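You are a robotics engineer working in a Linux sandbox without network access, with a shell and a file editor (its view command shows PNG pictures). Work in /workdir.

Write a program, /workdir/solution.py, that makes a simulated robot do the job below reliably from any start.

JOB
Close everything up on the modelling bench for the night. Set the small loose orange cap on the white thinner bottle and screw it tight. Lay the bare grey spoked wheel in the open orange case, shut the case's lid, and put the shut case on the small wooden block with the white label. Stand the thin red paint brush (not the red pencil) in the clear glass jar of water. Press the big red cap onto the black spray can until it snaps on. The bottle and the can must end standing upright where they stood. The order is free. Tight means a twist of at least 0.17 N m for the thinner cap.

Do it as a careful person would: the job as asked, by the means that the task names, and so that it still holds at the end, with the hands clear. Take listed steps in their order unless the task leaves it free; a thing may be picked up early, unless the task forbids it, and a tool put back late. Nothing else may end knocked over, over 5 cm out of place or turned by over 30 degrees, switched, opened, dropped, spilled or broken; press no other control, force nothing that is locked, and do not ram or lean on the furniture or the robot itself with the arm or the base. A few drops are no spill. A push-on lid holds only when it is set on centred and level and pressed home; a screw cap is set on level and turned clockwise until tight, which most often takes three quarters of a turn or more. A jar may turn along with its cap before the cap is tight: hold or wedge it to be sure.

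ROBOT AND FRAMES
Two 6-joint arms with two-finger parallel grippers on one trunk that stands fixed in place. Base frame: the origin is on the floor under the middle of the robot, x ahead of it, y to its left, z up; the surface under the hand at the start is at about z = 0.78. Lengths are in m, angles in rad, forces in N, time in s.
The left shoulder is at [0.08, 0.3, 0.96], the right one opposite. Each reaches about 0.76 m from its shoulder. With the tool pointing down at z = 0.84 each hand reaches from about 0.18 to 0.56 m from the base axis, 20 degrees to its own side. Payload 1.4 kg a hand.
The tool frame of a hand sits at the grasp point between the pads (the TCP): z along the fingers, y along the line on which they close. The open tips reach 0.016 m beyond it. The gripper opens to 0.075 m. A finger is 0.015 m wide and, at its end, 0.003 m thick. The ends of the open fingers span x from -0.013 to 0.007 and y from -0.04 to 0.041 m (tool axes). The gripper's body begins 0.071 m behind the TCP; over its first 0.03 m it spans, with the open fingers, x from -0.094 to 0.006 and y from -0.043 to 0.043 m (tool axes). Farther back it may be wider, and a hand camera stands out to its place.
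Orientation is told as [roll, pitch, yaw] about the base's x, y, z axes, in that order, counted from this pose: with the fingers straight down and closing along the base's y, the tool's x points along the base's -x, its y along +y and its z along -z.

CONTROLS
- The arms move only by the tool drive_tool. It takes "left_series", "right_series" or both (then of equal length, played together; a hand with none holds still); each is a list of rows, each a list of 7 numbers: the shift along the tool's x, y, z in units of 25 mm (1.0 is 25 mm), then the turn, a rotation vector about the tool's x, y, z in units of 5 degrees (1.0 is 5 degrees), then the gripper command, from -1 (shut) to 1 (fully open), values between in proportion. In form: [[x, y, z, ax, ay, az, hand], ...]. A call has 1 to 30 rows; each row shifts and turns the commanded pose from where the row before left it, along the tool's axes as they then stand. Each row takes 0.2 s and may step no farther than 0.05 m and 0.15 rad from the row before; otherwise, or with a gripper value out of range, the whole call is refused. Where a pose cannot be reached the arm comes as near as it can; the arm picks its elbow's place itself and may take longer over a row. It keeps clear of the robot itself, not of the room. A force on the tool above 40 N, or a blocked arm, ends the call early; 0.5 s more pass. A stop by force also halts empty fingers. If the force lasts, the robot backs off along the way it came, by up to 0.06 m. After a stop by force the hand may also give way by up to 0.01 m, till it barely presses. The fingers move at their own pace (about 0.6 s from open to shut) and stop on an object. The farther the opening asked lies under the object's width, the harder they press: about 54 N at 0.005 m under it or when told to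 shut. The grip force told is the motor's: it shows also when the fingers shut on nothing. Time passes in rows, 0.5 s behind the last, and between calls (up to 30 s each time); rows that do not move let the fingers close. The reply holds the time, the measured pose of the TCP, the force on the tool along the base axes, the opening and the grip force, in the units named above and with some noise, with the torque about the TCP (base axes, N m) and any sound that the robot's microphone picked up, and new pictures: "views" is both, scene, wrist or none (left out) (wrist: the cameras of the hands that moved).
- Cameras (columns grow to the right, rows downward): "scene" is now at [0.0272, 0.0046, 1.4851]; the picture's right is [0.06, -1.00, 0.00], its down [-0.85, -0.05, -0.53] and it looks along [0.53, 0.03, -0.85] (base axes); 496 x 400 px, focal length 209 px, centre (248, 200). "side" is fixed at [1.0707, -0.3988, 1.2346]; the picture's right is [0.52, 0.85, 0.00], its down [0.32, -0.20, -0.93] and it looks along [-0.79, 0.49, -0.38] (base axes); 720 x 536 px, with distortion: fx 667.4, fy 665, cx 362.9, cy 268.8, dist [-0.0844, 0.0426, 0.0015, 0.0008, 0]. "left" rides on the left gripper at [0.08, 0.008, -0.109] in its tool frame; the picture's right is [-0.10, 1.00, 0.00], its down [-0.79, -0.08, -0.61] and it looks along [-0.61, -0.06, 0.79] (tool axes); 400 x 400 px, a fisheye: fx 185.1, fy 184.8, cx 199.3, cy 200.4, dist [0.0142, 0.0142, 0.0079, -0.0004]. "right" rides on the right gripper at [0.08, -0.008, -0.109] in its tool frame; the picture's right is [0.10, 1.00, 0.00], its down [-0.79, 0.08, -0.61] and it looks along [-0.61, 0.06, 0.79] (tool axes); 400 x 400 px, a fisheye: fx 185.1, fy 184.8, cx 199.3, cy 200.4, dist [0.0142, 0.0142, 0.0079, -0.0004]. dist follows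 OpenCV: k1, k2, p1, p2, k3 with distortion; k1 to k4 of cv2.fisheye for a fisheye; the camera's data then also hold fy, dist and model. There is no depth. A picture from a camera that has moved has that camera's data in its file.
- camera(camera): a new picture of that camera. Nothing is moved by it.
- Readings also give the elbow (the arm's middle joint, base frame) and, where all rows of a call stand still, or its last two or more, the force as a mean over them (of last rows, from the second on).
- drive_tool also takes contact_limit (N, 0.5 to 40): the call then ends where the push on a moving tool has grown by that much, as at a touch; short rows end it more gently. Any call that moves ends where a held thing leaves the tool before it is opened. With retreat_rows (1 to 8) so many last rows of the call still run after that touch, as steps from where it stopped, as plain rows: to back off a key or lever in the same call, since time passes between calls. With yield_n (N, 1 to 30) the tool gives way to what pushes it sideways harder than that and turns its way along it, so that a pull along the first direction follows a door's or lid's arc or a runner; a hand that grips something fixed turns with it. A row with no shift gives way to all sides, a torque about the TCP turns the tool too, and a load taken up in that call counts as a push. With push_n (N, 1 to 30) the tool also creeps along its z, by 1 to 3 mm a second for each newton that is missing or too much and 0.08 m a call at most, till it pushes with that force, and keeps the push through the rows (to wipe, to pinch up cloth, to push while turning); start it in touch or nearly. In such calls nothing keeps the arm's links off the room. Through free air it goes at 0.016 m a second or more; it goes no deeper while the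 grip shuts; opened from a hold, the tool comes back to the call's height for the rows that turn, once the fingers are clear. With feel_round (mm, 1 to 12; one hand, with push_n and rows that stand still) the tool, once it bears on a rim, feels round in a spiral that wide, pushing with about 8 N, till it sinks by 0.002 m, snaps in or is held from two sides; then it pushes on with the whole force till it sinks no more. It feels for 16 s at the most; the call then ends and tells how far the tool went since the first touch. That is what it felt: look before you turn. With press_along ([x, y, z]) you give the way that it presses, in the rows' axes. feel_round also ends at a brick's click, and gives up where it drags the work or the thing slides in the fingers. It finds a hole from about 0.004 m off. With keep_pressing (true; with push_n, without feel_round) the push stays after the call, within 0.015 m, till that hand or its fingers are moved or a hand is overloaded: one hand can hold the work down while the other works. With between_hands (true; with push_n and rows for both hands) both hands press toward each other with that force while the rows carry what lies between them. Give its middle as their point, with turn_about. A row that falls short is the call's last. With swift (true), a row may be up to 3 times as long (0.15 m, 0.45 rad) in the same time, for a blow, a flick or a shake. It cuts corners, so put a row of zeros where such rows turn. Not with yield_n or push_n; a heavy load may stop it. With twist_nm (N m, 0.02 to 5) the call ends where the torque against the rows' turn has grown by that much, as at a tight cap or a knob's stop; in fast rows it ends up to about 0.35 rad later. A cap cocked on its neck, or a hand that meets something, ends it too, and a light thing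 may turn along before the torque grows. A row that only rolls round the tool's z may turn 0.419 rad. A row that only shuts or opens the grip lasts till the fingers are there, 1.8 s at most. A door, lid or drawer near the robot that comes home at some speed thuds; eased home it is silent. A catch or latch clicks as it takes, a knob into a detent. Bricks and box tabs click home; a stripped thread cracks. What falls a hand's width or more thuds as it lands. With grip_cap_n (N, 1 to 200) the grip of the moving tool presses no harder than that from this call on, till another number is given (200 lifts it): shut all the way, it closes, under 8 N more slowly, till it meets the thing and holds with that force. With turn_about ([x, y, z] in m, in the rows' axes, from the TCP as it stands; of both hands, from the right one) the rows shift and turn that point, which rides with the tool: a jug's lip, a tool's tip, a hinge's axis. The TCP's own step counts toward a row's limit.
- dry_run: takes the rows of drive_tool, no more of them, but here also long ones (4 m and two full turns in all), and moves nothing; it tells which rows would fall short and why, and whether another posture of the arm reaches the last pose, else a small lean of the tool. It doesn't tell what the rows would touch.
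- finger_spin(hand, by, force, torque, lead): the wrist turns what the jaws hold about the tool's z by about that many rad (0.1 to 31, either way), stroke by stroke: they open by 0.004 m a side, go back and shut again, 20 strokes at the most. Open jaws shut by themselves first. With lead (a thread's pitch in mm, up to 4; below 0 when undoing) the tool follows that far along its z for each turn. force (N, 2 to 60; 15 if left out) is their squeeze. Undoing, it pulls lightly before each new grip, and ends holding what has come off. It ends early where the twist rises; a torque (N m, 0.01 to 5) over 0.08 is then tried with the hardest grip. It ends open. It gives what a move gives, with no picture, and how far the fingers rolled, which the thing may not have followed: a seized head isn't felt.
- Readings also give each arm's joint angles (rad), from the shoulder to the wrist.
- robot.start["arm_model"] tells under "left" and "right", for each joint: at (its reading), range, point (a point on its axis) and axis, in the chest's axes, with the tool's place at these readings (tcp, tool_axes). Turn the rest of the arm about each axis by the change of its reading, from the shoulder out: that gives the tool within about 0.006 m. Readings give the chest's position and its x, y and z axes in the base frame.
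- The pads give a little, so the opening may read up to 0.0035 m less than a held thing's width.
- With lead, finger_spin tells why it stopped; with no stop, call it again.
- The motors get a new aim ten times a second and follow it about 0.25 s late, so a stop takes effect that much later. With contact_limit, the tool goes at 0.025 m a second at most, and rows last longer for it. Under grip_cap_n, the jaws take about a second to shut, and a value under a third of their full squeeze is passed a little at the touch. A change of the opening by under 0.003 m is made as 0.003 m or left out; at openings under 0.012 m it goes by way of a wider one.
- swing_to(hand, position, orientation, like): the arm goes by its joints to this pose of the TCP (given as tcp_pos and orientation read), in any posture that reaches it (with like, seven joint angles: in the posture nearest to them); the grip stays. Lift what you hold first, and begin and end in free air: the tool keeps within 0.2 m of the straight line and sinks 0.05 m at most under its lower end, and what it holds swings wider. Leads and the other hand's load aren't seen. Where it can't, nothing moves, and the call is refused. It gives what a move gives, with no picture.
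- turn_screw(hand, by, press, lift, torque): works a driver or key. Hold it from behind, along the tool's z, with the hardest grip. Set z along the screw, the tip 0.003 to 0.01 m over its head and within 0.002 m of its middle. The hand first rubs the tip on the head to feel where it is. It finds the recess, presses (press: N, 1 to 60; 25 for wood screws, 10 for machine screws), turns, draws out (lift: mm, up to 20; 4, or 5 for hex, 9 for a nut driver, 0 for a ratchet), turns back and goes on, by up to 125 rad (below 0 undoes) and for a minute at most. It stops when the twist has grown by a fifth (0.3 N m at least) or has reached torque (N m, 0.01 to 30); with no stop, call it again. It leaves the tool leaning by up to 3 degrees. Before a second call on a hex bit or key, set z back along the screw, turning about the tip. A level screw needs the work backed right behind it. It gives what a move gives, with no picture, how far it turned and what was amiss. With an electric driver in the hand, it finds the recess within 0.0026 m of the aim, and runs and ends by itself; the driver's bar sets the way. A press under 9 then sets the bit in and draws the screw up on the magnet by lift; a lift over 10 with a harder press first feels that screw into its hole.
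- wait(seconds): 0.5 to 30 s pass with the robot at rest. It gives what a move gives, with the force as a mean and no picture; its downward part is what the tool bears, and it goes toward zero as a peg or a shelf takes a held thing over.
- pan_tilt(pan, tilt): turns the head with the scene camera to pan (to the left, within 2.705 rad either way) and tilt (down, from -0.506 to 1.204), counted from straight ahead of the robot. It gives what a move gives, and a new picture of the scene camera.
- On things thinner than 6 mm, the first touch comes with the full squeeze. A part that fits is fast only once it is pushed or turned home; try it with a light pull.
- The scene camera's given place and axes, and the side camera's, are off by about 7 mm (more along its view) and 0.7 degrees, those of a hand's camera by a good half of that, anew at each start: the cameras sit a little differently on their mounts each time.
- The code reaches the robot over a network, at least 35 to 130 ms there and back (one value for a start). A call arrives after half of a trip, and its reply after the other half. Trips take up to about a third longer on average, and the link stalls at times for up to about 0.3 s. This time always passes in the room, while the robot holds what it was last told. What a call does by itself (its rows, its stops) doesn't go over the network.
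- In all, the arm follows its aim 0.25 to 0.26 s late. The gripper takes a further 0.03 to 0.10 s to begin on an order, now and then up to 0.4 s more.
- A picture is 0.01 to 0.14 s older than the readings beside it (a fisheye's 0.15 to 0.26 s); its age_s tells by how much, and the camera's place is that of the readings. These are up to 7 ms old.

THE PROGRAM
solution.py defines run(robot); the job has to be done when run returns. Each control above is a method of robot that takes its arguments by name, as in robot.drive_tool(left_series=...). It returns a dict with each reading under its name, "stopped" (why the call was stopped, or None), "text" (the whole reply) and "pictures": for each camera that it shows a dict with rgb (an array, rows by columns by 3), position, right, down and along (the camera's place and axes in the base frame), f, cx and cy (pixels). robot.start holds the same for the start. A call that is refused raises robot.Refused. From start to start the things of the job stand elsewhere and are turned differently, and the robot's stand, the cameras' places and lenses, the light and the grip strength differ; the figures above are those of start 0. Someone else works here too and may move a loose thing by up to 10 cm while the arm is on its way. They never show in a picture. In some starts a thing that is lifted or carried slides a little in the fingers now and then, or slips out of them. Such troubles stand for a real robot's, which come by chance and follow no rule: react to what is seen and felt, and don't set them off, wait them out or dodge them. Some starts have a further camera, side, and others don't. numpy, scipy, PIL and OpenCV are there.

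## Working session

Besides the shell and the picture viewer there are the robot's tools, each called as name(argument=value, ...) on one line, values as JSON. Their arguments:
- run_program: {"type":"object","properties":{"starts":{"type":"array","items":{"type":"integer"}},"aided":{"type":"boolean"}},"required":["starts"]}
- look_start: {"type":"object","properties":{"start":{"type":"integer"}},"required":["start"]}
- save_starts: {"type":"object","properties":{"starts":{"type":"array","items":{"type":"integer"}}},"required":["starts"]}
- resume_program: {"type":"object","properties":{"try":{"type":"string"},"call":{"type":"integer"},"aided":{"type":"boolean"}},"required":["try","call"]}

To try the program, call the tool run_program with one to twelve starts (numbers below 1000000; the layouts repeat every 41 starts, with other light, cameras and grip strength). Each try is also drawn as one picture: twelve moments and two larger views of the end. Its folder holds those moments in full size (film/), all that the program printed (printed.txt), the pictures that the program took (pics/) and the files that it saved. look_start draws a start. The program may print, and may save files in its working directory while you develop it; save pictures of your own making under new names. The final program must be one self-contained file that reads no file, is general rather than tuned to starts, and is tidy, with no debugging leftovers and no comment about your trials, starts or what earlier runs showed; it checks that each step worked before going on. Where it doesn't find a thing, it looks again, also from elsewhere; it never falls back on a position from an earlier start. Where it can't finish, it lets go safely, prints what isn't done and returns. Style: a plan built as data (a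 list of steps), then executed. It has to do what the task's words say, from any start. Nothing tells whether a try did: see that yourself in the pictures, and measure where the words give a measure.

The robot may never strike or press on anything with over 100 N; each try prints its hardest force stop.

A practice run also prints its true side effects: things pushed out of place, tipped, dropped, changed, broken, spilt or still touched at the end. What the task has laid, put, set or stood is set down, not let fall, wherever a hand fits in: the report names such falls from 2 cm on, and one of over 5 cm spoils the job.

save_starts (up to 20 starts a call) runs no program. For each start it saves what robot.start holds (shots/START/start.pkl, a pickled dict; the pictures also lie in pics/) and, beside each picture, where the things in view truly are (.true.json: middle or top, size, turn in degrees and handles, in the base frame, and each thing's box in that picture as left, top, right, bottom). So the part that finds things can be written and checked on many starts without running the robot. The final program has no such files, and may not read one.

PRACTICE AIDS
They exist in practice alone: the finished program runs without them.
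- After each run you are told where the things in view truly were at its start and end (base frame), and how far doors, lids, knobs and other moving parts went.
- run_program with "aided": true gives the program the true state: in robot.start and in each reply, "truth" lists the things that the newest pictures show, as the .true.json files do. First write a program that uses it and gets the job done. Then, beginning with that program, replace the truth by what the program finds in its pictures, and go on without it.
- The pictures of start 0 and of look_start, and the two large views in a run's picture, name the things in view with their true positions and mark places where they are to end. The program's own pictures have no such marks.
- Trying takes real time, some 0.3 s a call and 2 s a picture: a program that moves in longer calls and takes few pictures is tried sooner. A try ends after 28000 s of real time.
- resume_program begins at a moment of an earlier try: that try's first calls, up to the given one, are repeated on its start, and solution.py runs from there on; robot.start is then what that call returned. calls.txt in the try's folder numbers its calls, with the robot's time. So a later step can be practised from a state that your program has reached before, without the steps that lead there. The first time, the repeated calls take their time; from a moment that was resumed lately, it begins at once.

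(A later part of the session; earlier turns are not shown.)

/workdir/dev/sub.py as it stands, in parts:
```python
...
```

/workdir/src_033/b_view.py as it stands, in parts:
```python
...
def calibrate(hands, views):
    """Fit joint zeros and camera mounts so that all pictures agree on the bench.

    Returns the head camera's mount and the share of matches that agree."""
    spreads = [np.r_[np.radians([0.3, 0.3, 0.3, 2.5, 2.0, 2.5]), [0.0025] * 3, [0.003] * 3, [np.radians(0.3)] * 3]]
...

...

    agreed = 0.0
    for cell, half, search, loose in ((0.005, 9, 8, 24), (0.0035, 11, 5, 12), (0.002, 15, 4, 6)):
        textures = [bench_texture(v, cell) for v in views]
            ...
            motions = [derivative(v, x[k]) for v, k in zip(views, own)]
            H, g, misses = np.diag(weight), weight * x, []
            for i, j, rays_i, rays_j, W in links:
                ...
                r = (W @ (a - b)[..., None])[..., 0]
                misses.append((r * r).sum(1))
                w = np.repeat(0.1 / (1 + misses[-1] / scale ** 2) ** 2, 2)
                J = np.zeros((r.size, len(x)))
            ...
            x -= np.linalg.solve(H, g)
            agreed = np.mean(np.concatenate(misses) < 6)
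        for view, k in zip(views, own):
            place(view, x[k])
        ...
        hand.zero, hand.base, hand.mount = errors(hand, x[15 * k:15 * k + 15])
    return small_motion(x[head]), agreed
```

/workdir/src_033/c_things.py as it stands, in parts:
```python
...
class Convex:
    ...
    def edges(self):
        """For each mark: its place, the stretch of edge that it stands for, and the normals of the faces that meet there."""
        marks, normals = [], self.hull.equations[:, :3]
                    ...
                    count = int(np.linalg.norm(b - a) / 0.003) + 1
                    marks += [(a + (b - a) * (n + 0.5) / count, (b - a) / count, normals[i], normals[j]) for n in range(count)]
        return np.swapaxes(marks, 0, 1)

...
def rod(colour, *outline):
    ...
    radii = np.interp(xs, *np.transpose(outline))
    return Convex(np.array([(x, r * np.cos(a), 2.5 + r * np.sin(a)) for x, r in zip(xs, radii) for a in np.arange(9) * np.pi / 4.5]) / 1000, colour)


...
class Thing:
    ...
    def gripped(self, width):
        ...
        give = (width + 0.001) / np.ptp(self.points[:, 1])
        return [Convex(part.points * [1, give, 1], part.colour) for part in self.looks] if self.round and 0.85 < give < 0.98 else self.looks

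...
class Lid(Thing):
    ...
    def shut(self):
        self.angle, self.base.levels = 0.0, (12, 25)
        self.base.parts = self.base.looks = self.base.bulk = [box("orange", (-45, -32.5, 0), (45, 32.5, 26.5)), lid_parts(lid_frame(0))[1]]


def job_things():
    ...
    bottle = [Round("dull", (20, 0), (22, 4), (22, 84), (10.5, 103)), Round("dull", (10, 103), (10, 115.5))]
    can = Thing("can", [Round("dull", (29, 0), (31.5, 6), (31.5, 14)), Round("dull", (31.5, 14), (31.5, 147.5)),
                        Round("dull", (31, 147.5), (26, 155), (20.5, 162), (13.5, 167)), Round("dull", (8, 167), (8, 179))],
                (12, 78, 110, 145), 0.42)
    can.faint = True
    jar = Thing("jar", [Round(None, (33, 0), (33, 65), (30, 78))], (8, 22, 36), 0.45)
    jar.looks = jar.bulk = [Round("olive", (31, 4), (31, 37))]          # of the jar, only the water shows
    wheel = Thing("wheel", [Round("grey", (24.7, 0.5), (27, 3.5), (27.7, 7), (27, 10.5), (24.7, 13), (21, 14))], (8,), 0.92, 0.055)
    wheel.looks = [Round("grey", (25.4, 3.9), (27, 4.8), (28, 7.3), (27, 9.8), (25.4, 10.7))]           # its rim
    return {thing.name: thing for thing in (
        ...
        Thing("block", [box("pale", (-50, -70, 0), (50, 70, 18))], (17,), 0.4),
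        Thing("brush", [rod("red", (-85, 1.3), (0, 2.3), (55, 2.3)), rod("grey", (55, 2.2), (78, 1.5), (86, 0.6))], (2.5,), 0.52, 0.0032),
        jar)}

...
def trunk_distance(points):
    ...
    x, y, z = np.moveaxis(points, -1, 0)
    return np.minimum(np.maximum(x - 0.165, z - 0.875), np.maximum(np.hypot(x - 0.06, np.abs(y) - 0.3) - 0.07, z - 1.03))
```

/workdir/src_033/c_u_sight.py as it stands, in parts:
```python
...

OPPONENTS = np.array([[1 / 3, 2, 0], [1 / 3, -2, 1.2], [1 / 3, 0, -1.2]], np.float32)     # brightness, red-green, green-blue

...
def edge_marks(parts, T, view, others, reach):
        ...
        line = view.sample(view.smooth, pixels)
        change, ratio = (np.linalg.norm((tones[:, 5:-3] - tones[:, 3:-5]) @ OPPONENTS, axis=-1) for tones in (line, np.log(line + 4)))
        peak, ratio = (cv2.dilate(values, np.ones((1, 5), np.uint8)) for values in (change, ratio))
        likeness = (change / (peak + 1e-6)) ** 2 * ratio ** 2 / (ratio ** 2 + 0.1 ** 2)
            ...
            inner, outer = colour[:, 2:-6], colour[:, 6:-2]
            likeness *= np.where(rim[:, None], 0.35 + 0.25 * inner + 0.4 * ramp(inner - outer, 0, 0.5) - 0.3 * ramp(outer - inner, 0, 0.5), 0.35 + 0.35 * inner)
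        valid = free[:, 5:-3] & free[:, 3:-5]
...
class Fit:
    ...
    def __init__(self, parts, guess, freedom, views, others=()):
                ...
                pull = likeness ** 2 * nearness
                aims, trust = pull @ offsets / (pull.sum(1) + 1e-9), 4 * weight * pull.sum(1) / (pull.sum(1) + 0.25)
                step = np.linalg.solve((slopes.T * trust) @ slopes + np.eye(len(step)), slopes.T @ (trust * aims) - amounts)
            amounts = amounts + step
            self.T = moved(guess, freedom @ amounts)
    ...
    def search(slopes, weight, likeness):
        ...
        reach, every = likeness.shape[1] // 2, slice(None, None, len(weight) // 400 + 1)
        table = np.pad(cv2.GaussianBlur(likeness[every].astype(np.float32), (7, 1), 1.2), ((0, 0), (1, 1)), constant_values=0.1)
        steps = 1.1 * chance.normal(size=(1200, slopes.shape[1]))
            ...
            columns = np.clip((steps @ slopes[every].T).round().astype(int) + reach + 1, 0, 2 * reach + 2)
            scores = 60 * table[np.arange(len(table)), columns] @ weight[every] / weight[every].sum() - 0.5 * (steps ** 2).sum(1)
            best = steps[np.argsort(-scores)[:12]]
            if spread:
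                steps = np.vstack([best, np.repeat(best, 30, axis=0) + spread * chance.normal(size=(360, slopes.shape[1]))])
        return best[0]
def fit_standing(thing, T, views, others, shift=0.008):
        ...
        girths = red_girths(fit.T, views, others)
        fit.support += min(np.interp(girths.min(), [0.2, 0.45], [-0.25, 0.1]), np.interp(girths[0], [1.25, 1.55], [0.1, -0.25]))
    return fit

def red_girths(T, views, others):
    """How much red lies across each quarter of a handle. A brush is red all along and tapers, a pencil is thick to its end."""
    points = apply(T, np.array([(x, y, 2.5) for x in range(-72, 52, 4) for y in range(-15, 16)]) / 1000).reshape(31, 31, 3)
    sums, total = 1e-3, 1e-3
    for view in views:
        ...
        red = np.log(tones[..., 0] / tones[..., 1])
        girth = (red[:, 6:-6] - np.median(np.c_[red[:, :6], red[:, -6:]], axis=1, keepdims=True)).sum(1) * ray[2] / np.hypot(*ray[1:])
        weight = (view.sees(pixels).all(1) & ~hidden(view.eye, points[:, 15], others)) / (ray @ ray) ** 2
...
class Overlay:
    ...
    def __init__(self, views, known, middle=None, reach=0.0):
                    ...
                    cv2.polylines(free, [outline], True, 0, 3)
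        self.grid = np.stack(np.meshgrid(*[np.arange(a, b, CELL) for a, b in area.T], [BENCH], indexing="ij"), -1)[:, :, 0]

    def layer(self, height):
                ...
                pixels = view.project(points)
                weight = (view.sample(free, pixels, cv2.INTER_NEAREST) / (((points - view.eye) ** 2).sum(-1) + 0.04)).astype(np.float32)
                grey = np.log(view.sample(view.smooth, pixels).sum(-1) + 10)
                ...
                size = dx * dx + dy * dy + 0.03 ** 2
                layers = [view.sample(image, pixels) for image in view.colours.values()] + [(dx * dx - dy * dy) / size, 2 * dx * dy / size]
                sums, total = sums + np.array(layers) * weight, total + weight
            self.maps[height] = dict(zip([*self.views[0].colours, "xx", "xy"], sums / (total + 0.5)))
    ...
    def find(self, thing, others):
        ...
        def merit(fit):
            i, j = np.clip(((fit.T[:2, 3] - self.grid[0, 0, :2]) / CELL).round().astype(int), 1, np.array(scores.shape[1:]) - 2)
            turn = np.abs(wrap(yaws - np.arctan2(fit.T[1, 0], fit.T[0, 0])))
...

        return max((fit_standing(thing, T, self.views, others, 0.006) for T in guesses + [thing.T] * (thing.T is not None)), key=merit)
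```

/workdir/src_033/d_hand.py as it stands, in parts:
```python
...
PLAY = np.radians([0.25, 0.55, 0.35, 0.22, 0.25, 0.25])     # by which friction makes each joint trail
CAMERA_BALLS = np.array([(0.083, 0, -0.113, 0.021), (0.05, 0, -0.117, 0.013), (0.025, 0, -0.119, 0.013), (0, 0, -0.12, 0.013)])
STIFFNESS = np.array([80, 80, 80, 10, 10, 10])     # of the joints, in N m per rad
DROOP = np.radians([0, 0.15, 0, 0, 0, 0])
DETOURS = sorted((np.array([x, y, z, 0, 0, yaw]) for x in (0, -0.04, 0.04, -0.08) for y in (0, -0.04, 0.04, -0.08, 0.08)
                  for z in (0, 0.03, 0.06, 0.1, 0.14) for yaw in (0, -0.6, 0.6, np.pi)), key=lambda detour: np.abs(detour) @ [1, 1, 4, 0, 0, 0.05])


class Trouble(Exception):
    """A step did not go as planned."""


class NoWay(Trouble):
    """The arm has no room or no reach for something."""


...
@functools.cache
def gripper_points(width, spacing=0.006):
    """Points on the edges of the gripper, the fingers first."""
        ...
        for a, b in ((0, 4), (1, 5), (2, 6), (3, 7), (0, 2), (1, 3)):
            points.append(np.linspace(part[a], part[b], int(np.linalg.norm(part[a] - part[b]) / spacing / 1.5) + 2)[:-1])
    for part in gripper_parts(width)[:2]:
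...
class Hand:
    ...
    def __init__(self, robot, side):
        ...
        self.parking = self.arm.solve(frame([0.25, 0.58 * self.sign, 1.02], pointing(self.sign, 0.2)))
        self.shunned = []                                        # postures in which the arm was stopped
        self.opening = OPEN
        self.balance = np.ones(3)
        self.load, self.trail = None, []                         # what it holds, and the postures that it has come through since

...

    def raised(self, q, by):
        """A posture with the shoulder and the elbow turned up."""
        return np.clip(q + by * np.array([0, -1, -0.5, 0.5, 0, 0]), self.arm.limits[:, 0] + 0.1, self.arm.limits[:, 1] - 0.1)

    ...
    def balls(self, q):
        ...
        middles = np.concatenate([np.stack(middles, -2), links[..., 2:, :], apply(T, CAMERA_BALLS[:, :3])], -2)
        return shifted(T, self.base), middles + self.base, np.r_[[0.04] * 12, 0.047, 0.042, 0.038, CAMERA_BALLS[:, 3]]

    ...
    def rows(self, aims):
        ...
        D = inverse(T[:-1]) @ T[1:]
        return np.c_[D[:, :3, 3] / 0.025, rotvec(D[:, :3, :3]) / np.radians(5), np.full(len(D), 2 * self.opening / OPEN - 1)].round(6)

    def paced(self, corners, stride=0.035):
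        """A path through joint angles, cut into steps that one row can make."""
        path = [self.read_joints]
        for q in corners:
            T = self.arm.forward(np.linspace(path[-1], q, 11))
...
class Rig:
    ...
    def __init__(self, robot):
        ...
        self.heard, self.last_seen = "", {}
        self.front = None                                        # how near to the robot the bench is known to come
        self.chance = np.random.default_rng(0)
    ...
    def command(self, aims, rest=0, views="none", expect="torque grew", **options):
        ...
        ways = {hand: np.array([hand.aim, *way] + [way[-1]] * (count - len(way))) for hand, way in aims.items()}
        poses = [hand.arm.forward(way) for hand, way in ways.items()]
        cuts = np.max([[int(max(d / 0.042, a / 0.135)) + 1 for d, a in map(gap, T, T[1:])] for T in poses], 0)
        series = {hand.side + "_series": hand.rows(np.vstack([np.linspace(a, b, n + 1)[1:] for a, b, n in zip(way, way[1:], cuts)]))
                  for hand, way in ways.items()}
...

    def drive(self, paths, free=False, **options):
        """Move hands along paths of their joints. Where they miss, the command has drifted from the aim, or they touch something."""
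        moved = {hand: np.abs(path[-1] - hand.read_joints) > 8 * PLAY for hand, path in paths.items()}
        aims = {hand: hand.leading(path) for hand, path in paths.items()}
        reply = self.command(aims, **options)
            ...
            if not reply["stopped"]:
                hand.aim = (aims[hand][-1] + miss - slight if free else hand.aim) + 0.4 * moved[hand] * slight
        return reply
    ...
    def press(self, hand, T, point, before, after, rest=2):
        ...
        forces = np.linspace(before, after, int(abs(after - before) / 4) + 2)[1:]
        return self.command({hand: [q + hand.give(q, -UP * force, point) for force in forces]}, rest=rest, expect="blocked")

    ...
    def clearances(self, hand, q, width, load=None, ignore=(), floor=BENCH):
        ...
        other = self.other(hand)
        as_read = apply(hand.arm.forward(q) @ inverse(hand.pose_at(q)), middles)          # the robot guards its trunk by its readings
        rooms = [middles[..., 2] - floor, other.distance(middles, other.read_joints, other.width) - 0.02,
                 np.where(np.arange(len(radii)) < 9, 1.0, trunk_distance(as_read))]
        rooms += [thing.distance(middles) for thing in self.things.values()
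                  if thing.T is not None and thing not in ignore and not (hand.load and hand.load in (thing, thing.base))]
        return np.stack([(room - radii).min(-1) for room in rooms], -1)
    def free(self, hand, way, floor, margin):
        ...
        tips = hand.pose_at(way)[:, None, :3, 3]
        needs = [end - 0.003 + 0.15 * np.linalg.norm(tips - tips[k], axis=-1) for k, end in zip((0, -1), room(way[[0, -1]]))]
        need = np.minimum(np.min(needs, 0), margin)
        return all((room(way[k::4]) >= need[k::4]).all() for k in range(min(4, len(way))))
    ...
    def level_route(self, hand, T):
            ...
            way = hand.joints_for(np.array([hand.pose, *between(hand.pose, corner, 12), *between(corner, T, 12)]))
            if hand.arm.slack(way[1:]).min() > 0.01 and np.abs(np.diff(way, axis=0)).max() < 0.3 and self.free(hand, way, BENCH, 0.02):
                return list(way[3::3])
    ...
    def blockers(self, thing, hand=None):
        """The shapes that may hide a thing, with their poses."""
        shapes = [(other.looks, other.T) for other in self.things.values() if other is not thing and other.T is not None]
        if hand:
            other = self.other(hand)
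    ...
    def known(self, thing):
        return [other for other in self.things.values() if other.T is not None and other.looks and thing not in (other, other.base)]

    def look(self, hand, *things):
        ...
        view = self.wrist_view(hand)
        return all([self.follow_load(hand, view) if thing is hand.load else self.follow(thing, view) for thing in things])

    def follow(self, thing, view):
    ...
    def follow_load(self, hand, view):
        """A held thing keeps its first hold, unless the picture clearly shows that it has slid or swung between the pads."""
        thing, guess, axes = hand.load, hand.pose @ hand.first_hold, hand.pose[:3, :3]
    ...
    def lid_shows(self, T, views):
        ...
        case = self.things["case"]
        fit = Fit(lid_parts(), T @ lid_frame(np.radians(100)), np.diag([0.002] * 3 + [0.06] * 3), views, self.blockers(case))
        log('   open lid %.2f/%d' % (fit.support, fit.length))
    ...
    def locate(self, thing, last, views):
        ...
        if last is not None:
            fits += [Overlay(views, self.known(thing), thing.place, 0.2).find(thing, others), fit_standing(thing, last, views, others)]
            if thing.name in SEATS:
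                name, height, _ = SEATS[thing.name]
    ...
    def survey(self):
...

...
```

```bash
cd /workdir && cat > dev/t80.py <<'E'
exec(open('/workdir/dev/lib.py').read())
R=Replay('033_start104'); rig=R.rig
ims=[]
for l in R.looks:
    if l['thing']=='brush' and l['n'] in (232,238,248,285,287,290):
        v=R.view(l); h=rig.hands[0]; ims.append(v.rgb)
        m,r=h.body(h.read_joints,h.width)
        for n in ('can','red cap','jar'):
            d=rig.things[n].distance(m)-r; k=d.argmin()
            print(l['n'],n,'room %.1f'%(d[k]*1e3),'ball',k,(m[k]*1e3).round(), 'thing',(rig.things[n].place*1e3).round())
        print(np.degrees(h.read_joints).round(1), (h.pose[:3,3]*1e3).round())
tile(ims,3)
E
python dev/t80.py
```

```text
232 can room 16.3 ball 33 [407. 154. 911.] thing [463. 140. 780.]
232 red cap room 20.8 ball 14 [ 390.  167. 1012.] thing [463. 140. 925.]
232 jar room 212.8 ball 21 [410. 150. 908.] thing [646. 133. 779.]
[-21.1  15.  118.1  45.8   1.2 -36. ] [308. 172. 846.]
238 can room 6.9 ball 21 [425. 144. 896.] thing [463. 140. 780.]
238 red cap room 7.8 ball 14 [396. 165. 997.] thing [463. 140. 925.]
238 jar room 195.1 ball 21 [425. 144. 896.] thing [646. 133. 779.]
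[-21.2  17.2 120.2  36.2   1.1 -36.2] [329. 164. 824.]
248 can room 11.0 ball 21 [421. 145. 894.] thing [463. 140. 780.]
248 red cap room 9.9 ball 14 [394. 165. 997.] thing [463. 140. 925.]
248 jar room 198.8 ball 21 [421. 145. 894.] thing [646. 133. 779.]
[-21.2  17.  120.5  37.2   1.  -36.1] [324. 166. 825.]
285 can room 16.8 ball 33 [403. 154. 910.] thing [464. 140. 779.]
285 red cap room 20.6 ball 14 [ 387.  168. 1011.] thing [464. 140. 927.]
285 jar room 217.1 ball 21 [406. 150. 906.] thing [647. 132. 779.]
[-21.3  14.7 118.7  45.9   1.2 -35.9] [304. 173. 845.]
287 can room 12.9 ball 19 [409. 147. 914.] thing [464. 140. 779.]
287 red cap room 7.8 ball 14 [390. 165. 979.] thing [464. 140. 927.]
287 jar room 207.4 ball 21 [409. 147. 875.] thing [647. 132. 779.]
[-21.6  19.2 121.3  38.7   1.3 -36.2] [307. 170. 813.]
290 can room 14.9 ball 14 [386. 164. 979.] thing [464. 140. 779.]
290 red cap room 11.2 ball 14 [386. 164. 979.] thing [464. 140. 927.]
290 jar room 210.7 ball 21 [406. 147. 875.] thing [647. 132. 779.]
[-21.9  18.5 122.2  38.4   1.3 -36.6] [304. 170. 813.]
```

View /workdir/view/a.png

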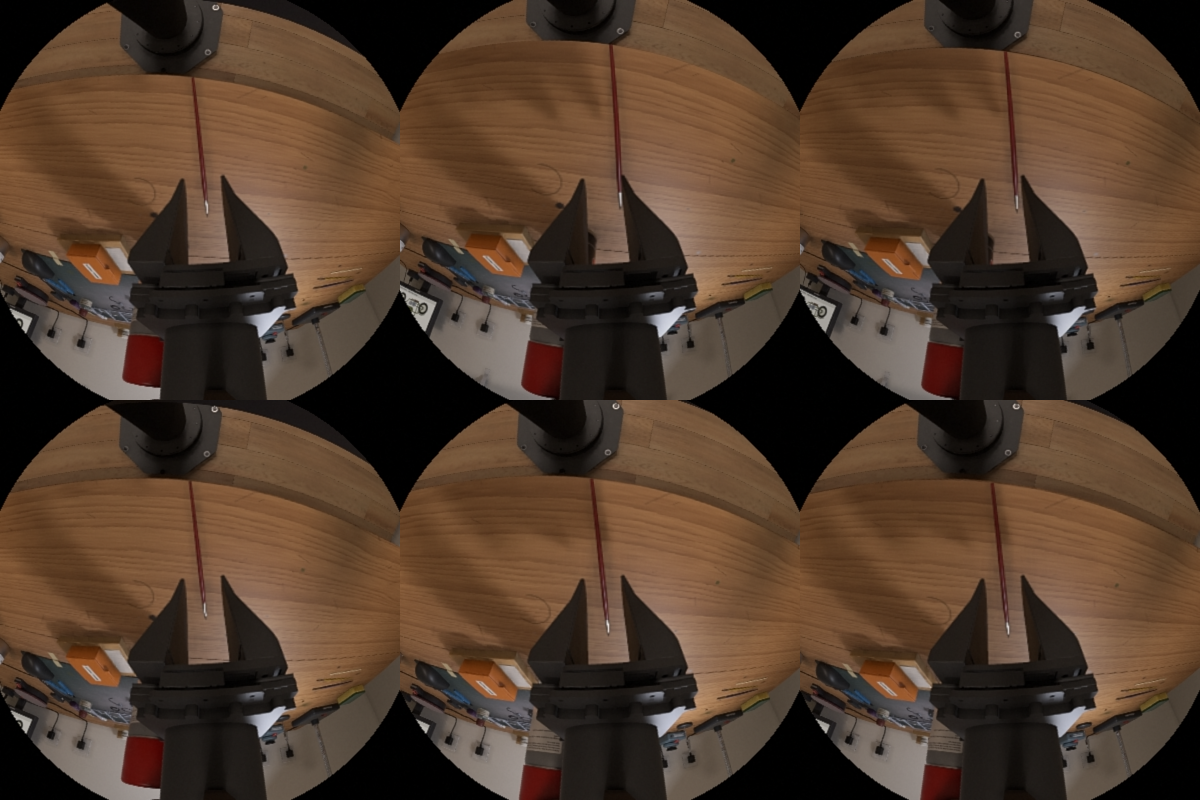

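```bash
cd /workdir && cat dev/t17.py | head -90; cat > dev/t81.py <<'E'
exec(open('/workdir/dev/lib.py').read())
import glob,os,sys
for d in sorted(glob.glob('/workdir/runs/03[123]_*')):
    run=os.path.basename(d)
    try: R=Replay(run)
    except Exception as e: print(run,e); continue
    rig=R.rig; worst={}
    for l in R.looks:
        if l['side']=='scene': continue
        for h in rig.hands: h.load=None
        rig.note(l['reply']); st=l['state']
        rig.things['lid'].open() if st['lid'] else rig.things['lid'].shut()
        for n,(T,b) in st['things'].items():
            if n!='lid': rig.things[n].T=T
        h=rig.hands[l['side']=='right']; held=[x[0] for x in st['hands'] if x]
        T,m,r=h.balls(h.read_joints)
        for n,t in rig.things.items():
            if t.T is None or n in held: continue
            dd=t.distance(m)-r; k=int(dd.argmin())
            if dd[k]<0.016 and dd[k]<worst.get((n,k),(1,))[0]: worst[n,k]=(dd[k],l['n'],l['thing'])
    print(run,' '.join('%s/b%d %.0f@%d(%s)'%(n,k,v[0]*1e3,v[1],v[2]) for (n,k),v in worst.items()))
E
python dev/t81.py
```

```text
exec(open('/workdir/dev/lib.py').read())
class Stop(Exception): pass
out=[]
def log(*a): out.append(' '.join(str(x) for x in a))
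def halt(*a,**k): raise Stop
Rig.park=halt; Rig.travel=halt
t0=time.time()
for s in eval(sys.argv[1]):
    rig=fake_rig(s); th=rig.things; o=[]; rng=np.random.default_rng(s+1000*int(sys.argv[2]))
    for t in th.values():
        if t.looks: t.T=shifted(t.T,rng.normal([-.002,0,-.001],[.002,.002,.001]))
    for h in rig.hands:
        h.zero=np.radians(rng.uniform(-1,1,6)*[.3,.3,.3,3.5,2,2.7]); h.base=h.arm.forward(h.rest)[:3,3]-h.arm.forward(h.rest+h.zero)[:3,3]
    for f in (set_thinner_cap,lay_wheel,shut_case,put_case,cap_can,stand_brush,screw_thinner_cap):
        out.clear()
        try: f(rig)
        except Stop:
            w=out[-1].split()
            if f is screw_thinner_cap: o.append(w[2][:3]+'*'*('0.01' in out[-1])); continue
            k=[i for i,x in enumerate(w) if x in HANDS][0]; o.append('%s%.1f'%(w[k][0],float(w[k-1]))+'*'*(f in (lay_wheel,stand_brush) and len(out)!=2))
        except Trouble: o.append('NONE')
        except ValueError: o.append('?')
        if f is set_thinner_cap: th['orange cap'].T=shifted(th['bottle'].T,UP*0.108)
        if f is lay_wheel: th['wheel'].T=shifted(th['case'].T,UP*.002)
        if f is shut_case: th['lid'].shut(); th['wheel'].T=None
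        if f is put_case: th['case'].T=shifted(th['block'].T,UP*0.018)
        if f is cap_can: th['red cap'].T=shifted(th['can'].T,UP*0.148)
    if 'NONE' in o or any(float(x.strip('lr*'))>2.2 or '*' in x[2:] and x is not o[-1] for x in o): print(s,*o,flush=True)
print(time.time()-t0)
031_start101 bottle/b16 7@25(orange cap)
031_start111 
031_start118 can/b15 8@232(red cap)
031_start129 can/b14 3@122(case)
031_start72 block/b15 8@91(case)
031_start74 
031_start80 jar/b15 15@241(brush)
031_start83 block/b15 2@243(orange cap) can/b15 15@320(red cap)
031_start86 bottle/b17 15@22(orange cap)
031_start87 orange cap/b17 8@58(wheel) bottle/b17 10@58(wheel) orange cap/b16 12@65(case) bottle/b16 14@65(case)
031_start89 
031_start97 can/b15 14@91(case)
032_start100 
032_start102 
032_start83 can/b15 15@240(red cap)
032_start90 bottle/b17 12@25(orange cap)
032_start91 
032_start92 
032_start93 can/b15 11@128(case)
032_start94 
032_start95 
032_start96 
032_start98 
032_start99 
033_start103 
033_start104 red cap/b14 8@287(brush) can/b14 14@287(brush)
033_start105 orange cap/b15 -1@187(case) bottle/b15 2@187(case)
033_start106 orange cap/b15 14@64(wheel)
033_start107 
033_start108 
033_start109 
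033_start110 orange cap/b15 9@77(case) bottle/b15 7@86(case)
033_start112 
033_start114 
033_start116 orange cap/b15 12@78(wheel) bottle/b15 13@78(wheel)
033_start117 
```

```bash
cd /workdir && cat > dev/t82.py <<'E'
exec(open('/workdir/dev/lib.py').read())
import collections
cnt=collections.Counter()
for s in range(0,40,2):
    rig=fake_rig(s); th=rig.things
    for h in rig.hands: h.read_joints=h.parking
    th['orange cap'].T=shifted(th['bottle'].T,UP*0.108); th['lid'].shut(); th['wheel'].T=None; th['case'].T=shifted(th['block'].T,UP*0.018)
    heading,shift,way=plan_hold(rig); holder,hand=rig.hands
    works=shifted(turned(frame(th['bottle'].place),heading),shift)
    _,m,r=holder.balls(holder.joints_for(works@HOLD))
    q=hand.joints_for(np.array([works@G for G in way]+[turned(works,a)@way[-1] for a in (STROKE,-STROKE)]))
    cam=apply(hand.arm.forward(q),CAMERA_BALLS[:1,:3])
    d=(np.linalg.norm(cam-m,axis=-1)-r).min(0)-.021
    print(s,np.degrees(heading).round(),shift.round(3),[(int(k),int(d[k]*1e3)) for k in np.argsort(d)[:3]])
E
python dev/t82.py; python dev/t17.py "range(40)" 1
```

```text
0 290.0 [0. 0. 0.] [(14, 42), (13, 74), (12, 111)]
2 310.0 [-0.09 -0.02  0.01] [(14, 42), (13, 74), (12, 114)]
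4 300.0 [0. 0. 0.] [(14, 42), (13, 74), (12, 112)]
6 300.0 [0. 0. 0.] [(14, 42), (13, 74), (12, 112)]
8 280.0 [-0.06  0.02  0.01] [(14, 43), (13, 74), (12, 102)]
10 290.0 [0. 0. 0.] [(14, 52), (13, 83), (12, 118)]
12 310.0 [-0.09 -0.02  0.01] [(14, 42), (13, 74), (12, 114)]
14 300.0 [0. 0. 0.] [(14, 52), (13, 83), (12, 124)]
16 290.0 [0. 0. 0.] [(14, 52), (13, 83), (12, 122)]
18 300.0 [-0.09  0.03  0.01] [(14, 42), (13, 74), (12, 114)]
20 300.0 [-0.06 -0.01  0.01] [(14, 42), (13, 74), (12, 114)]
22 290.0 [0. 0. 0.] [(14, 52), (13, 83), (12, 123)]
24 300.0 [0. 0. 0.] [(14, 52), (13, 83), (12, 124)]
26 290.0 [0. 0. 0.] [(14, 52), (13, 83), (12, 123)]
28 320.0 [-0.12 -0.02  0.01] [(14, 42), (13, 74), (12, 109)]
30 300.0 [0. 0. 0.] [(14, 42), (13, 74), (12, 111)]
32 290.0 [0. 0. 0.] [(14, 52), (13, 83), (12, 122)]
34 290.0 [0. 0. 0.] [(14, 52), (13, 83), (12, 118)]
36 330.0 [-0.12 -0.02  0.01] [(14, 23), (13, 55), (12, 84)]
38 310.0 [-0.09 -0.02  0.01] [(14, 42), (13, 74), (12, 114)]
3 r1.2 r2.3 r0.4 r1.0 l0.3 l0.4 2.5*
5 r0.0 r2.3 r0.3 r3.6 l0.3 l0.7 0.1
6 r0.3 r2.3* r0.9 r12.2 l0.1 l0.3 0.7
8 r1.2 r1.9 r0.4 r2.3 l0.5 r1.8 1.9*
12 r0.4 r2.2 r0.4 l0.9 l1.4 l1.3* 2.0*
13 r0.9 r2.2 l0.4 l1.6 l0.3 l1.1 2.3*
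15 r0.1 r1.9 l1.3 l7.3 l0.3 l1.1 1.0
16 r0.4 r2.5 l0.4 r0.6 l0.6 l1.1 0.2
19 r1.5 r2.4 r0.5 l1.4 l0.3 l1.9 1.2
21 r1.9 r1.9 l0.2 r1.2 l0.3 l0.2 2.5*
22 r0.1 r1.8 l0.4 l0.7 l0.3 l2.4 0.2
23 r1.8 l0.8* l0.3 r0.7 l0.5 l0.3 0.2
27 r0.9 r2.2 l0.4 l1.6 l1.0 l1.0 2.7*
28 r0.7 r2.2 r1.0 r3.0 l0.0 l0.2 3.0*
29 r0.3 l2.3 l0.4 l2.9 l0.0 l1.4 1.7*
31 r0.6 l2.6 r0.7 r2.3 l0.6 l1.2* 0.3
33 r0.9 r3.2 r0.3 l0.6 l0.2 l0.3 2.2*
34 r0.1 l2.6 r0.4 l0.9 l0.2 l1.3 0.2
36 r1.6 r1.9 r0.2 r0.7 l3.2 l0.9 3.3*
39 r0.3 r1.7 l0.3 r1.2 l0.6 l1.3* 0.9
95.37254786491394
```

```bash
cd /workdir && cat > dev/e1.py <<'E'
exec(open('/workdir/dev/sub.py').read())
f='c_things'
sub(f,'''"""For each mark: its place, the stretch of edge that it stands for, and the normals of the faces that meet there."""''',
 '''"""For each mark: its place, the stretch of edge that it stands for, and the normals of the two faces there."""''')
sub(f,'''                    marks += [(a + (b - a) * (n + 0.5) / count, (b - a) / count, normals[i], normals[j]) for n in range(count)]''',
'''                    marks += [(a + (b - a) * (n + 0.5) / count, (b - a) / count, normals[i], normals[j])
                              for n in range(count)]''')
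sub(f,'''    return Convex(np.array([(x, r * np.cos(a), 2.5 + r * np.sin(a)) for x, r in zip(xs, radii) for a in np.arange(9) * np.pi / 4.5]) / 1000, colour)''',
'''    return Convex(np.array([(x, r * np.cos(a), 2.5 + r * np.sin(a))
                            for x, r in zip(xs, radii) for a in np.arange(9) * np.pi / 4.5]) / 1000, colour)''')
sub(f,'''        return [Convex(part.points * [1, give, 1], part.colour) for part in self.looks] if self.round and 0.85 < give < 0.98 else self.looks''',
'''        if self.round and 0.85 < give < 0.98:
            return [Convex(part.points * [1, give, 1], part.colour) for part in self.looks]
        return self.looks''')
sub(f,'''        self.base.parts = self.base.looks = self.base.bulk = [box("orange", (-45, -32.5, 0), (45, 32.5, 26.5)), lid_parts(lid_frame(0))[1]]''',
'''        self.base.parts = [box("orange", (-45, -32.5, 0), (45, 32.5, 26.5)), lid_parts(lid_frame(0))[1]]
        self.base.looks = self.base.bulk = self.base.parts''')
sub(f,'''    can = Thing("can", [Round("dull", (29, 0), (31.5, 6), (31.5, 14)), Round("dull", (31.5, 14), (31.5, 147.5)),
                        Round("dull", (31, 147.5), (26, 155), (20.5, 162), (13.5, 167)), Round("dull", (8, 167), (8, 179))],
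                (12, 78, 110, 145), 0.42)''',
'''    can = Thing("can", [Round("dull", (29, 0), (31.5, 6), (31.5, 14)),
                        Round("dull", (31.5, 14), (31.5, 147.5)),
                        Round("dull", (31, 147.5), (26, 155), (20.5, 162), (13.5, 167)),
                        Round("dull", (8, 167), (8, 179))], (12, 78, 110, 145), 0.42)''')
sub(f,'''    wheel = Thing("wheel", [Round("grey", (24.7, 0.5), (27, 3.5), (27.7, 7), (27, 10.5), (24.7, 13), (21, 14))], (8,), 0.92, 0.055)''',
'''    wheel = Thing("wheel", [Round("grey", (24.7, 0.5), (27, 3.5), (27.7, 7), (27, 10.5), (24.7, 13), (21, 14))],
                  (8,), 0.92, 0.055)''')
sub(f,'''        Thing("brush", [rod("red", (-85, 1.3), (0, 2.3), (55, 2.3)), rod("grey", (55, 2.2), (78, 1.5), (86, 0.6))], (2.5,), 0.52, 0.0032),''',
'''        Thing("brush", [rod("red", (-85, 1.3), (0, 2.3), (55, 2.3)), rod("grey", (55, 2.2), (78, 1.5), (86, 0.6))],
              (2.5,), 0.52, 0.0032),''')
sub(f,'''    return np.minimum(np.maximum(x - 0.165, z - 0.875), np.maximum(np.hypot(x - 0.06, np.abs(y) - 0.3) - 0.07, z - 1.03))''',
'''    beam = np.maximum(x - 0.165, z - 0.875)
    shoulders = np.maximum(np.hypot(x - 0.06, np.abs(y) - 0.3) - 0.07, z - 1.03)
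    return np.minimum(beam, shoulders)''')

f='c_u_sight'
sub(f,'''OPPONENTS = np.array([[1 / 3, 2, 0], [1 / 3, -2, 1.2], [1 / 3, 0, -1.2]], np.float32)     # brightness, red-green, green-blue''',
'''# From red, green and blue to brightness, red against green, and green against blue.
OPPONENTS = np.array([[1 / 3, 2, 0], [1 / 3, -2, 1.2], [1 / 3, 0, -1.2]], np.float32)''')
sub(f,'''        change, ratio = (np.linalg.norm((tones[:, 5:-3] - tones[:, 3:-5]) @ OPPONENTS, axis=-1) for tones in (line, np.log(line + 4)))''',
'''        change, ratio = (np.linalg.norm((tones[:, 5:-3] - tones[:, 3:-5]) @ OPPONENTS, axis=-1)
                         for tones in (line, np.log(line + 4)))''')
sub(f,'''            likeness *= np.where(rim[:, None], 0.35 + 0.25 * inner + 0.4 * ramp(inner - outer, 0, 0.5) - 0.3 * ramp(outer - inner, 0, 0.5), 0.35 + 0.35 * inner)''',
'''            outlined = 0.35 + 0.25 * inner + 0.4 * ramp(inner - outer, 0, 0.5) - 0.3 * ramp(outer - inner, 0, 0.5)
            likeness *= np.where(rim[:, None], outlined, 0.35 + 0.35 * inner)''')
sub(f,'''                aims, trust = pull @ offsets / (pull.sum(1) + 1e-9), 4 * weight * pull.sum(1) / (pull.sum(1) + 0.25)
                step = np.linalg.solve((slopes.T * trust) @ slopes + np.eye(len(step)), slopes.T @ (trust * aims) - amounts)''',
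'''                aims, trust = pull @ offsets / (pull.sum(1) + 1e-9), 4 * weight * pull.sum(1) / (pull.sum(1) + 0.25)
                stiffness = (slopes.T * trust) @ slopes + np.eye(len(step))
                step = np.linalg.solve(stiffness, slopes.T @ (trust * aims) - amounts)''')
sub(f,'''        table = np.pad(cv2.GaussianBlur(likeness[every].astype(np.float32), (7, 1), 1.2), ((0, 0), (1, 1)), constant_values=0.1)''',
'''        table = cv2.GaussianBlur(likeness[every].astype(np.float32), (7, 1), 1.2)
        table = np.pad(table, ((0, 0), (1, 1)), constant_values=0.1)''')
sub(f,'''            scores = 60 * table[np.arange(len(table)), columns] @ weight[every] / weight[every].sum() - 0.5 * (steps ** 2).sum(1)
            best = steps[np.argsort(-scores)[:12]]''',
'''            scores = 60 * table[np.arange(len(table)), columns] @ weight[every] / weight[every].sum()
            best = steps[np.argsort(0.5 * (steps ** 2).sum(1) - scores)[:12]]''')
sub(f,'''                steps = np.vstack([best, np.repeat(best, 30, axis=0) + spread * chance.normal(size=(360, slopes.shape[1]))])''',
'''                scatter = spread * chance.normal(size=(360, slopes.shape[1]))
                steps = np.vstack([best, np.repeat(best, 30, axis=0) + scatter])''')
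sub(f,'''        fit.support += min(np.interp(girths.min(), [0.2, 0.45], [-0.25, 0.1]), np.interp(girths[0], [1.25, 1.55], [0.1, -0.25]))''',
'''        fit.support += min(np.interp(girths.min(), [0.2, 0.45], [-0.25, 0.1]),
                           np.interp(girths[0], [1.25, 1.55], [0.1, -0.25]))''')
sub(f,'''    """How much red lies across each quarter of a handle. A brush is red all along and tapers, a pencil is thick to its end."""
    points = apply(T, np.array([(x, y, 2.5) for x in range(-72, 52, 4) for y in range(-15, 16)]) / 1000).reshape(31, 31, 3)''',
'''    """How much red lies across each quarter of a handle.
    A brush is red all along and tapers, a pencil is thick to its end."""
    points = apply(T, np.array([[(x, y, 2.5) for y in range(-15, 16)] for x in range(-72, 52, 4)]) / 1000)''')
sub(f,'''        girth = (red[:, 6:-6] - np.median(np.c_[red[:, :6], red[:, -6:]], axis=1, keepdims=True)).sum(1) * ray[2] / np.hypot(*ray[1:])''',
'''        beside = np.median(np.c_[red[:, :6], red[:, -6:]], axis=1, keepdims=True)
        girth = (red[:, 6:-6] - beside).sum(1) * ray[2] / np.hypot(*ray[1:])''')
sub(f,'''        self.grid = np.stack(np.meshgrid(*[np.arange(a, b, CELL) for a, b in area.T], [BENCH], indexing="ij"), -1)[:, :, 0]''',
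'''        grid = np.meshgrid(*[np.arange(a, b, CELL) for a, b in area.T], [BENCH], indexing="ij")
        self.grid = np.stack(grid, -1)[:, :, 0]''')
sub(f,'''                weight = (view.sample(free, pixels, cv2.INTER_NEAREST) / (((points - view.eye) ** 2).sum(-1) + 0.04)).astype(np.float32)''',
'''                farness = ((points - view.eye) ** 2).sum(-1) + 0.04
                weight = (view.sample(free, pixels, cv2.INTER_NEAREST) / farness).astype(np.float32)''')
sub(f,'''                layers = [view.sample(image, pixels) for image in view.colours.values()] + [(dx * dx - dy * dy) / size, 2 * dx * dy / size]''',
'''                layers = [view.sample(image, pixels) for image in view.colours.values()]
                layers += [(dx * dx - dy * dy) / size, 2 * dx * dy / size]''')
sub(f,'''            i, j = np.clip(((fit.T[:2, 3] - self.grid[0, 0, :2]) / CELL).round().astype(int), 1, np.array(scores.shape[1:]) - 2)''',
'''            cell = ((fit.T[:2, 3] - self.grid[0, 0, :2]) / CELL).round().astype(int)
            i, j = np.clip(cell, 1, np.array(scores.shape[1:]) - 2)''')
sub(f,'''        return max((fit_standing(thing, T, self.views, others, 0.006) for T in guesses + [thing.T] * (thing.T is not None)), key=merit)''',
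'''        if thing.T is not None:
            guesses.append(thing.T)
        return max((fit_standing(thing, T, self.views, others, 0.006) for T in guesses), key=merit)''')

f='d_hand'
sub(f,'''CAMERA_BALLS = np.array([(0.083, 0, -0.113, 0.021), (0.05, 0, -0.117, 0.013), (0.025, 0, -0.119, 0.013), (0, 0, -0.12, 0.013)])
STIFFNESS = np.array([80, 80, 80, 10, 10, 10])     # of the joints, in N m per rad
DROOP = np.radians([0, 0.15, 0, 0, 0, 0])
DETOURS = sorted((np.array([x, y, z, 0, 0, yaw]) for x in (0, -0.04, 0.04, -0.08) for y in (0, -0.04, 0.04, -0.08, 0.08)
                  for z in (0, 0.03, 0.06, 0.1, 0.14) for yaw in (0, -0.6, 0.6, np.pi)), key=lambda detour: np.abs(detour) @ [1, 1, 4, 0, 0, 0.05])''',
'''STIFFNESS = np.array([80, 80, 80, 10, 10, 10])              # of the joints, in N m per rad
DROOP = np.radians([0, 0.15, 0, 0, 0, 0])
CAMERA_BALLS = np.array([(0.083, 0, -0.113, 0.021), (0.05, 0, -0.117, 0.013),
                         (0.025, 0, -0.119, 0.013), (0, 0, -0.12, 0.013)])
DETOURS = sorted((np.array([x, y, z, 0, 0, yaw])
                  for x in (0, -0.04, 0.04, -0.08) for y in (0, -0.04, 0.04, -0.08, 0.08)
                  for z in (0, 0.03, 0.06, 0.1, 0.14) for yaw in (0, -0.6, 0.6, np.pi)),
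                 key=lambda detour: np.abs(detour) @ [1, 1, 4, 0, 0, 0.05])

# Postures of the left hand for the survey (x, y, z, yaw, tilt, sway); the right hand mirrors them.
SURVEY = [(0.36, 0.32, 1.02, 0, 8, 0), (0.30, 0.45, 1.02, 25, 5, 0), (0.30, 0.30, 1.02, 60, 0, 0),
          (0.30, 0.30, 1.03, 0, 30, 0), (0.45, 0.30, 1.03, 0, 20, -25), (0.50, 0.25, 1.05, -15, 35, 0),
          (0.42, 0.20, 1.04, -45, 25, 0), (0.33, 0.18, 1.02, -90, 0, -10), (0.27, 0.20, 1.00, -20, 0, 0)]''')
s=open('/workdir/src/d_hand.py').read(); i=s.rindex('\n\n# Postures of the left hand'); open('/workdir/src/d_hand.py','w').write(s[:i])
sub(f,'''            points.append(np.linspace(part[a], part[b], int(np.linalg.norm(part[a] - part[b]) / spacing / 1.5) + 2)[:-1])''',
'''            points.append(np.linspace(part[a], part[b], int(np.linalg.norm(part[a] - part[b]) / spacing) + 2)[:-1])''')
sub(f,'def gripper_points(width, spacing=0.006)','def gripper_points(width, spacing=0.009)')
sub(f,'''        self.shunned = []                                        # postures in which the arm was stopped
        self.opening = OPEN
        self.balance = np.ones(3)
        self.load, self.trail = None, []                         # what it holds, and the postures that it has come through since''',
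'''        self.shunned = []                     # postures in which the arm was stopped
        self.opening = OPEN
        self.balance = np.ones(3)
        self.load, self.trail = None, []      # what it holds, and the postures that it has come through since''')
sub(f,'''        return np.clip(q + by * np.array([0, -1, -0.5, 0.5, 0, 0]), self.arm.limits[:, 0] + 0.1, self.arm.limits[:, 1] - 0.1)''',
'''        low, high = self.arm.limits.T
        return np.clip(q + by * np.array([0, -1, -0.5, 0.5, 0, 0]), low + 0.1, high - 0.1)''')
sub(f,'0.047, 0.042, 0.038, CAMERA_BALLS','0.047, 0.042, 0.044, CAMERA_BALLS')
sub(f,'''        return np.c_[D[:, :3, 3] / 0.025, rotvec(D[:, :3, :3]) / np.radians(5), np.full(len(D), 2 * self.opening / OPEN - 1)].round(6)''',
'''        grip = np.full(len(D), 2 * self.opening / OPEN - 1)
        return np.c_[D[:, :3, 3] / 0.025, rotvec(D[:, :3, :3]) / np.radians(5), grip].round(6)''')
sub(f,'''        self.front = None                                        # how near to the robot the bench is known to come''',
'''        self.front = None                     # how near to the robot the bench is known to come''')
sub(f,'''        poses = [hand.arm.forward(way) for hand, way in ways.items()]
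''','''        if not np.isfinite(list(ways.values())).all():
            raise NoWay("an arm does not reach there")
        poses = [hand.arm.forward(way) for hand, way in ways.items()]
''')
sub(f,'''        path = [self.read_joints]
        for q in corners:''','''        if not np.isfinite(corners).all():
            raise NoWay("the %s arm does not reach there" % self.side)
        path = [self.read_joints]
        for q in corners:''')
cut(f,'''        series = {hand.side + "_series"''','''    def drive(self''','''        series = {}
        for hand, way in ways.items():
            steps = [np.linspace(a, b, n + 1)[1:] for a, b, n in zip(way, way[1:], cuts)]
            series[hand.side + "_series"] = hand.rows(np.vstack(steps))
        count = cuts.sum()
        for part in np.array_split(np.arange(count), -(-count // 30)):
            last = part[-1] == count - 1
            reply = self.note(self.robot.drive_tool(**{key: rows[part].tolist() for key, rows in series.items()},
                                                    views=views if last else "none", **options))
            stop, short = reply["stopped"] or "", "".join(reply[key] for key in reply if "out of reach" in key)
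            if stop or short:
                for hand in aims:
                    hand.aim = hand.read_joints
                if expect in stop or last and not stop and "would meet" not in short:
                    break
                if "left the tool" not in stop:
                    for hand in aims:
                        hand.shunned.append(hand.read_joints)
                raise Trouble(stop or short)
            self.check_loads()
        return reply

''')
sub(f,'''        """Move hands along paths of their joints. Where they miss, the command has drifted from the aim, or they touch something."""
        moved = {''','''        """Move hands along paths of their joints.
        Where they miss, they touch something; in free air, the command has drifted from the aim."""
        far = {''')
sub(f,'0.4 * moved[hand] * slight','0.4 * far[hand] * slight')
sub(f,'''        return self.command({hand: [q + hand.give(q, -UP * force, point) for force in forces]}, rest=rest, expect="blocked")''',
'''        aims = [q + hand.give(q, -UP * force, point) for force in forces]
        return self.command({hand: aims}, rest=rest, expect="blocked")''')
sub(f,'''        as_read = apply(hand.arm.forward(q) @ inverse(hand.pose_at(q)), middles)          # the robot guards its trunk by its readings''',
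'''        # The robot guards its trunk by its readings.
        as_read = apply(hand.arm.forward(q) @ inverse(hand.pose_at(q)), middles)''')
sub(f,'''        rooms += [thing.distance(middles) for thing in self.things.values()
                  if thing.T is not None and thing not in ignore and not (hand.load and hand.load in (thing, thing.base))]''',
'''        rooms += [thing.distance(middles) for thing in self.things.values() if thing.T is not None
                  and thing not in ignore and not (hand.load and hand.load in (thing, thing.base))]''')
sub(f,'''        needs = [end - 0.003 + 0.15 * np.linalg.norm(tips - tips[k], axis=-1) for k, end in zip((0, -1), room(way[[0, -1]]))]''',
'''        needs = [end - 0.003 + 0.15 * np.linalg.norm(tips - tips[k], axis=-1)
                 for k, end in zip((0, -1), room(way[[0, -1]]))]''')
sub(f,'''            if hand.arm.slack(way[1:]).min() > 0.01 and np.abs(np.diff(way, axis=0)).max() < 0.3 and self.free(hand, way, BENCH, 0.02):''',
'''            smooth = hand.arm.slack(way[1:]).min() > 0.01 and np.abs(np.diff(way, axis=0)).max() < 0.3
            if smooth and self.free(hand, way, BENCH, 0.02):''')
sub(f,'''        shapes = [(other.looks, other.T) for other in self.things.values() if other is not thing and other.T is not None]''',
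'''        shapes = [(other.looks, other.T) for other in self.things.values()
                  if other is not thing and other.T is not None]''')
sub(f,'''        return [other for other in self.things.values() if other.T is not None and other.looks and thing not in (other, other.base)]''',
'''        return [other for other in self.things.values()
                if other.T is not None and other.looks and thing not in (other, other.base)]''')
sub(f,'''        return all([self.follow_load(hand, view) if thing is hand.load else self.follow(thing, view) for thing in things])''',
'''        return all([self.follow_load(hand, view) if thing is hand.load else self.follow(thing, view)
                    for thing in things])''')
sub(f,'''"""A held thing keeps its first hold, unless the picture clearly shows that it has slid or swung between the pads."""''',
 '''"""A held thing keeps its first hold, unless the picture clearly shows that it has slid or swung."""''')
sub(f,'''            fits += [Overlay(views, self.known(thing), thing.place, 0.2).find(thing, others), fit_standing(thing, last, views, others)]''',
'''            fits += [Overlay(views, self.known(thing), thing.place, 0.2).find(thing, others),
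                     fit_standing(thing, last, views, others)]''') if False else None
sub(f,'''thing.place, 0.2).find(thing, others), fit_standing(thing, last, views, others)]''','''thing.place, 0.2).find(thing, others),
                     fit_standing(thing, last, views, others)]''')
sub(f,'''        fit = Fit(lid_parts(), T @ lid_frame(np.radians(100)), np.diag([0.002] * 3 + [0.06] * 3), views, self.blockers(case))''',
'''        freedom = np.diag([0.002] * 3 + [0.06] * 3)
        fit = Fit(lid_parts(), T @ lid_frame(np.radians(100)), freedom, views, self.blockers(case))''')
sub(f,'''                poses = frame(np.r_[hand.pose[:2, 3], height], pointing(hand.read_joints[0], np.radians(np.arange(0, 60, 3))))''',
'''                tilts = np.radians(np.arange(0, 60, 3))
                poses = frame(np.r_[hand.pose[:2, 3], height], pointing(hand.read_joints[0], tilts))''')
sub(f,'''        for x, y, z, *angles in SURVEY:
            yaw, tilt, sway = np.radians(angles)
            reply = self.drive({h: h.paced([h.joints_for(frame([x, y * h.sign, z], pointing(yaw * h.sign, tilt) @ spin(0, sway * h.sign)))])
                                for h in self.hands}, free=True, rest=3, views="wrist")''',
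'''        for posture in SURVEY:
            paths = {hand: hand.paced([hand.joints_for(hand.mirrored(*posture))]) for hand in self.hands}
            reply = self.drive(paths, free=True, rest=3, views="wrist")''')
sub(f,'''    def raised(self, q, by):''','''    def mirrored(self, x, y, z, *angles):
        """This hand's pose for a posture that is given for the left one, with yaw, tilt and sway in degrees."""
        yaw, tilt, sway = np.radians(angles)
        return frame([x, y * self.sign, z], pointing(yaw * self.sign, tilt) @ spin(0, sway * self.sign))

    def raised(self, q, by):''')
cut(f,'''            for x, y, z, *angles in np.array(SURVEY[:1]''','''                    with contextlib.suppress(NoWay):
                        self.travel''','''            changes = self.chance.normal([0, 0, 0.02, 0, 8.6, 0], [0.025, 0.025, 0, 10, 3, 3], (6, 6))
            for posture in np.array(SURVEY[:1] + SURVEY[3:8]) + changes:
                T = hand.mirrored(*posture)
                q = hand.joints_for(T)
                if hand.arm.slack(q) > 0.03 and self.clearances(hand, q, hand.width, hand.cargo).min() > 0.025:
''')
sub(f,'self.head_mount, agreed = calibrate(self.hands, views)','self.head_mount = calibrate(self.hands, views)')

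f='b_view'
sub(f,'''    """Fit joint zeros and camera mounts so that all pictures agree on the bench.

    Returns the head camera's mount and the share of matches that agree."""''','''    """Fit joint zeros and camera mounts so that all pictures agree on the bench. Returns the head camera's mount."""''')
sub(f,'    agreed = 0.0\n','')
sub(f,'H, g, misses = np.diag(weight), weight * x, []','H, g = np.diag(weight), weight * x')
sub(f,'''                misses.append((r * r).sum(1))
                w = np.repeat(0.1 / (1 + misses[-1] / scale ** 2) ** 2, 2)''','''                w = np.repeat(0.1 / (1 + (r * r).sum(1) / scale ** 2) ** 2, 2)''')
sub(f,'            agreed = np.mean(np.concatenate(misses) < 6)\n','')
sub(f,'return small_motion(x[head]), agreed','return small_motion(x[head])')

f='a_geom'
s=open('/workdir/src/a_geom.py').read()
open('/workdir/src/a_geom.py','w').write('''"""Close up the modelling bench for the night.

The robot looks the bench over with its hand cameras, calibrates its arms on the grain of the wood, and finds each
thing by fitting its shape to the pictures. Then it works through PLAN, at the end of this file. Each step looks again
from near before it acts and checks its result. After trouble, the robot puts down what it holds, looks the bench over
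anew and takes up the steps that are still open.

Lengths are in metres and angles in radians, unless said otherwise. A pose is a 4 by 4 matrix in the base frame.
"""
'''+s)
E
python dev/e1.py && grep -n "" src/*.py | grep -v ': *log(' | awk -F: '{l=$0; sub(/^[^:]*:[^:]*:/,"",l); if (length(l)>120) print $1":"$2": "l}' | grep -v "e_jobs\|f_plan"
```

```text
(no output)
```

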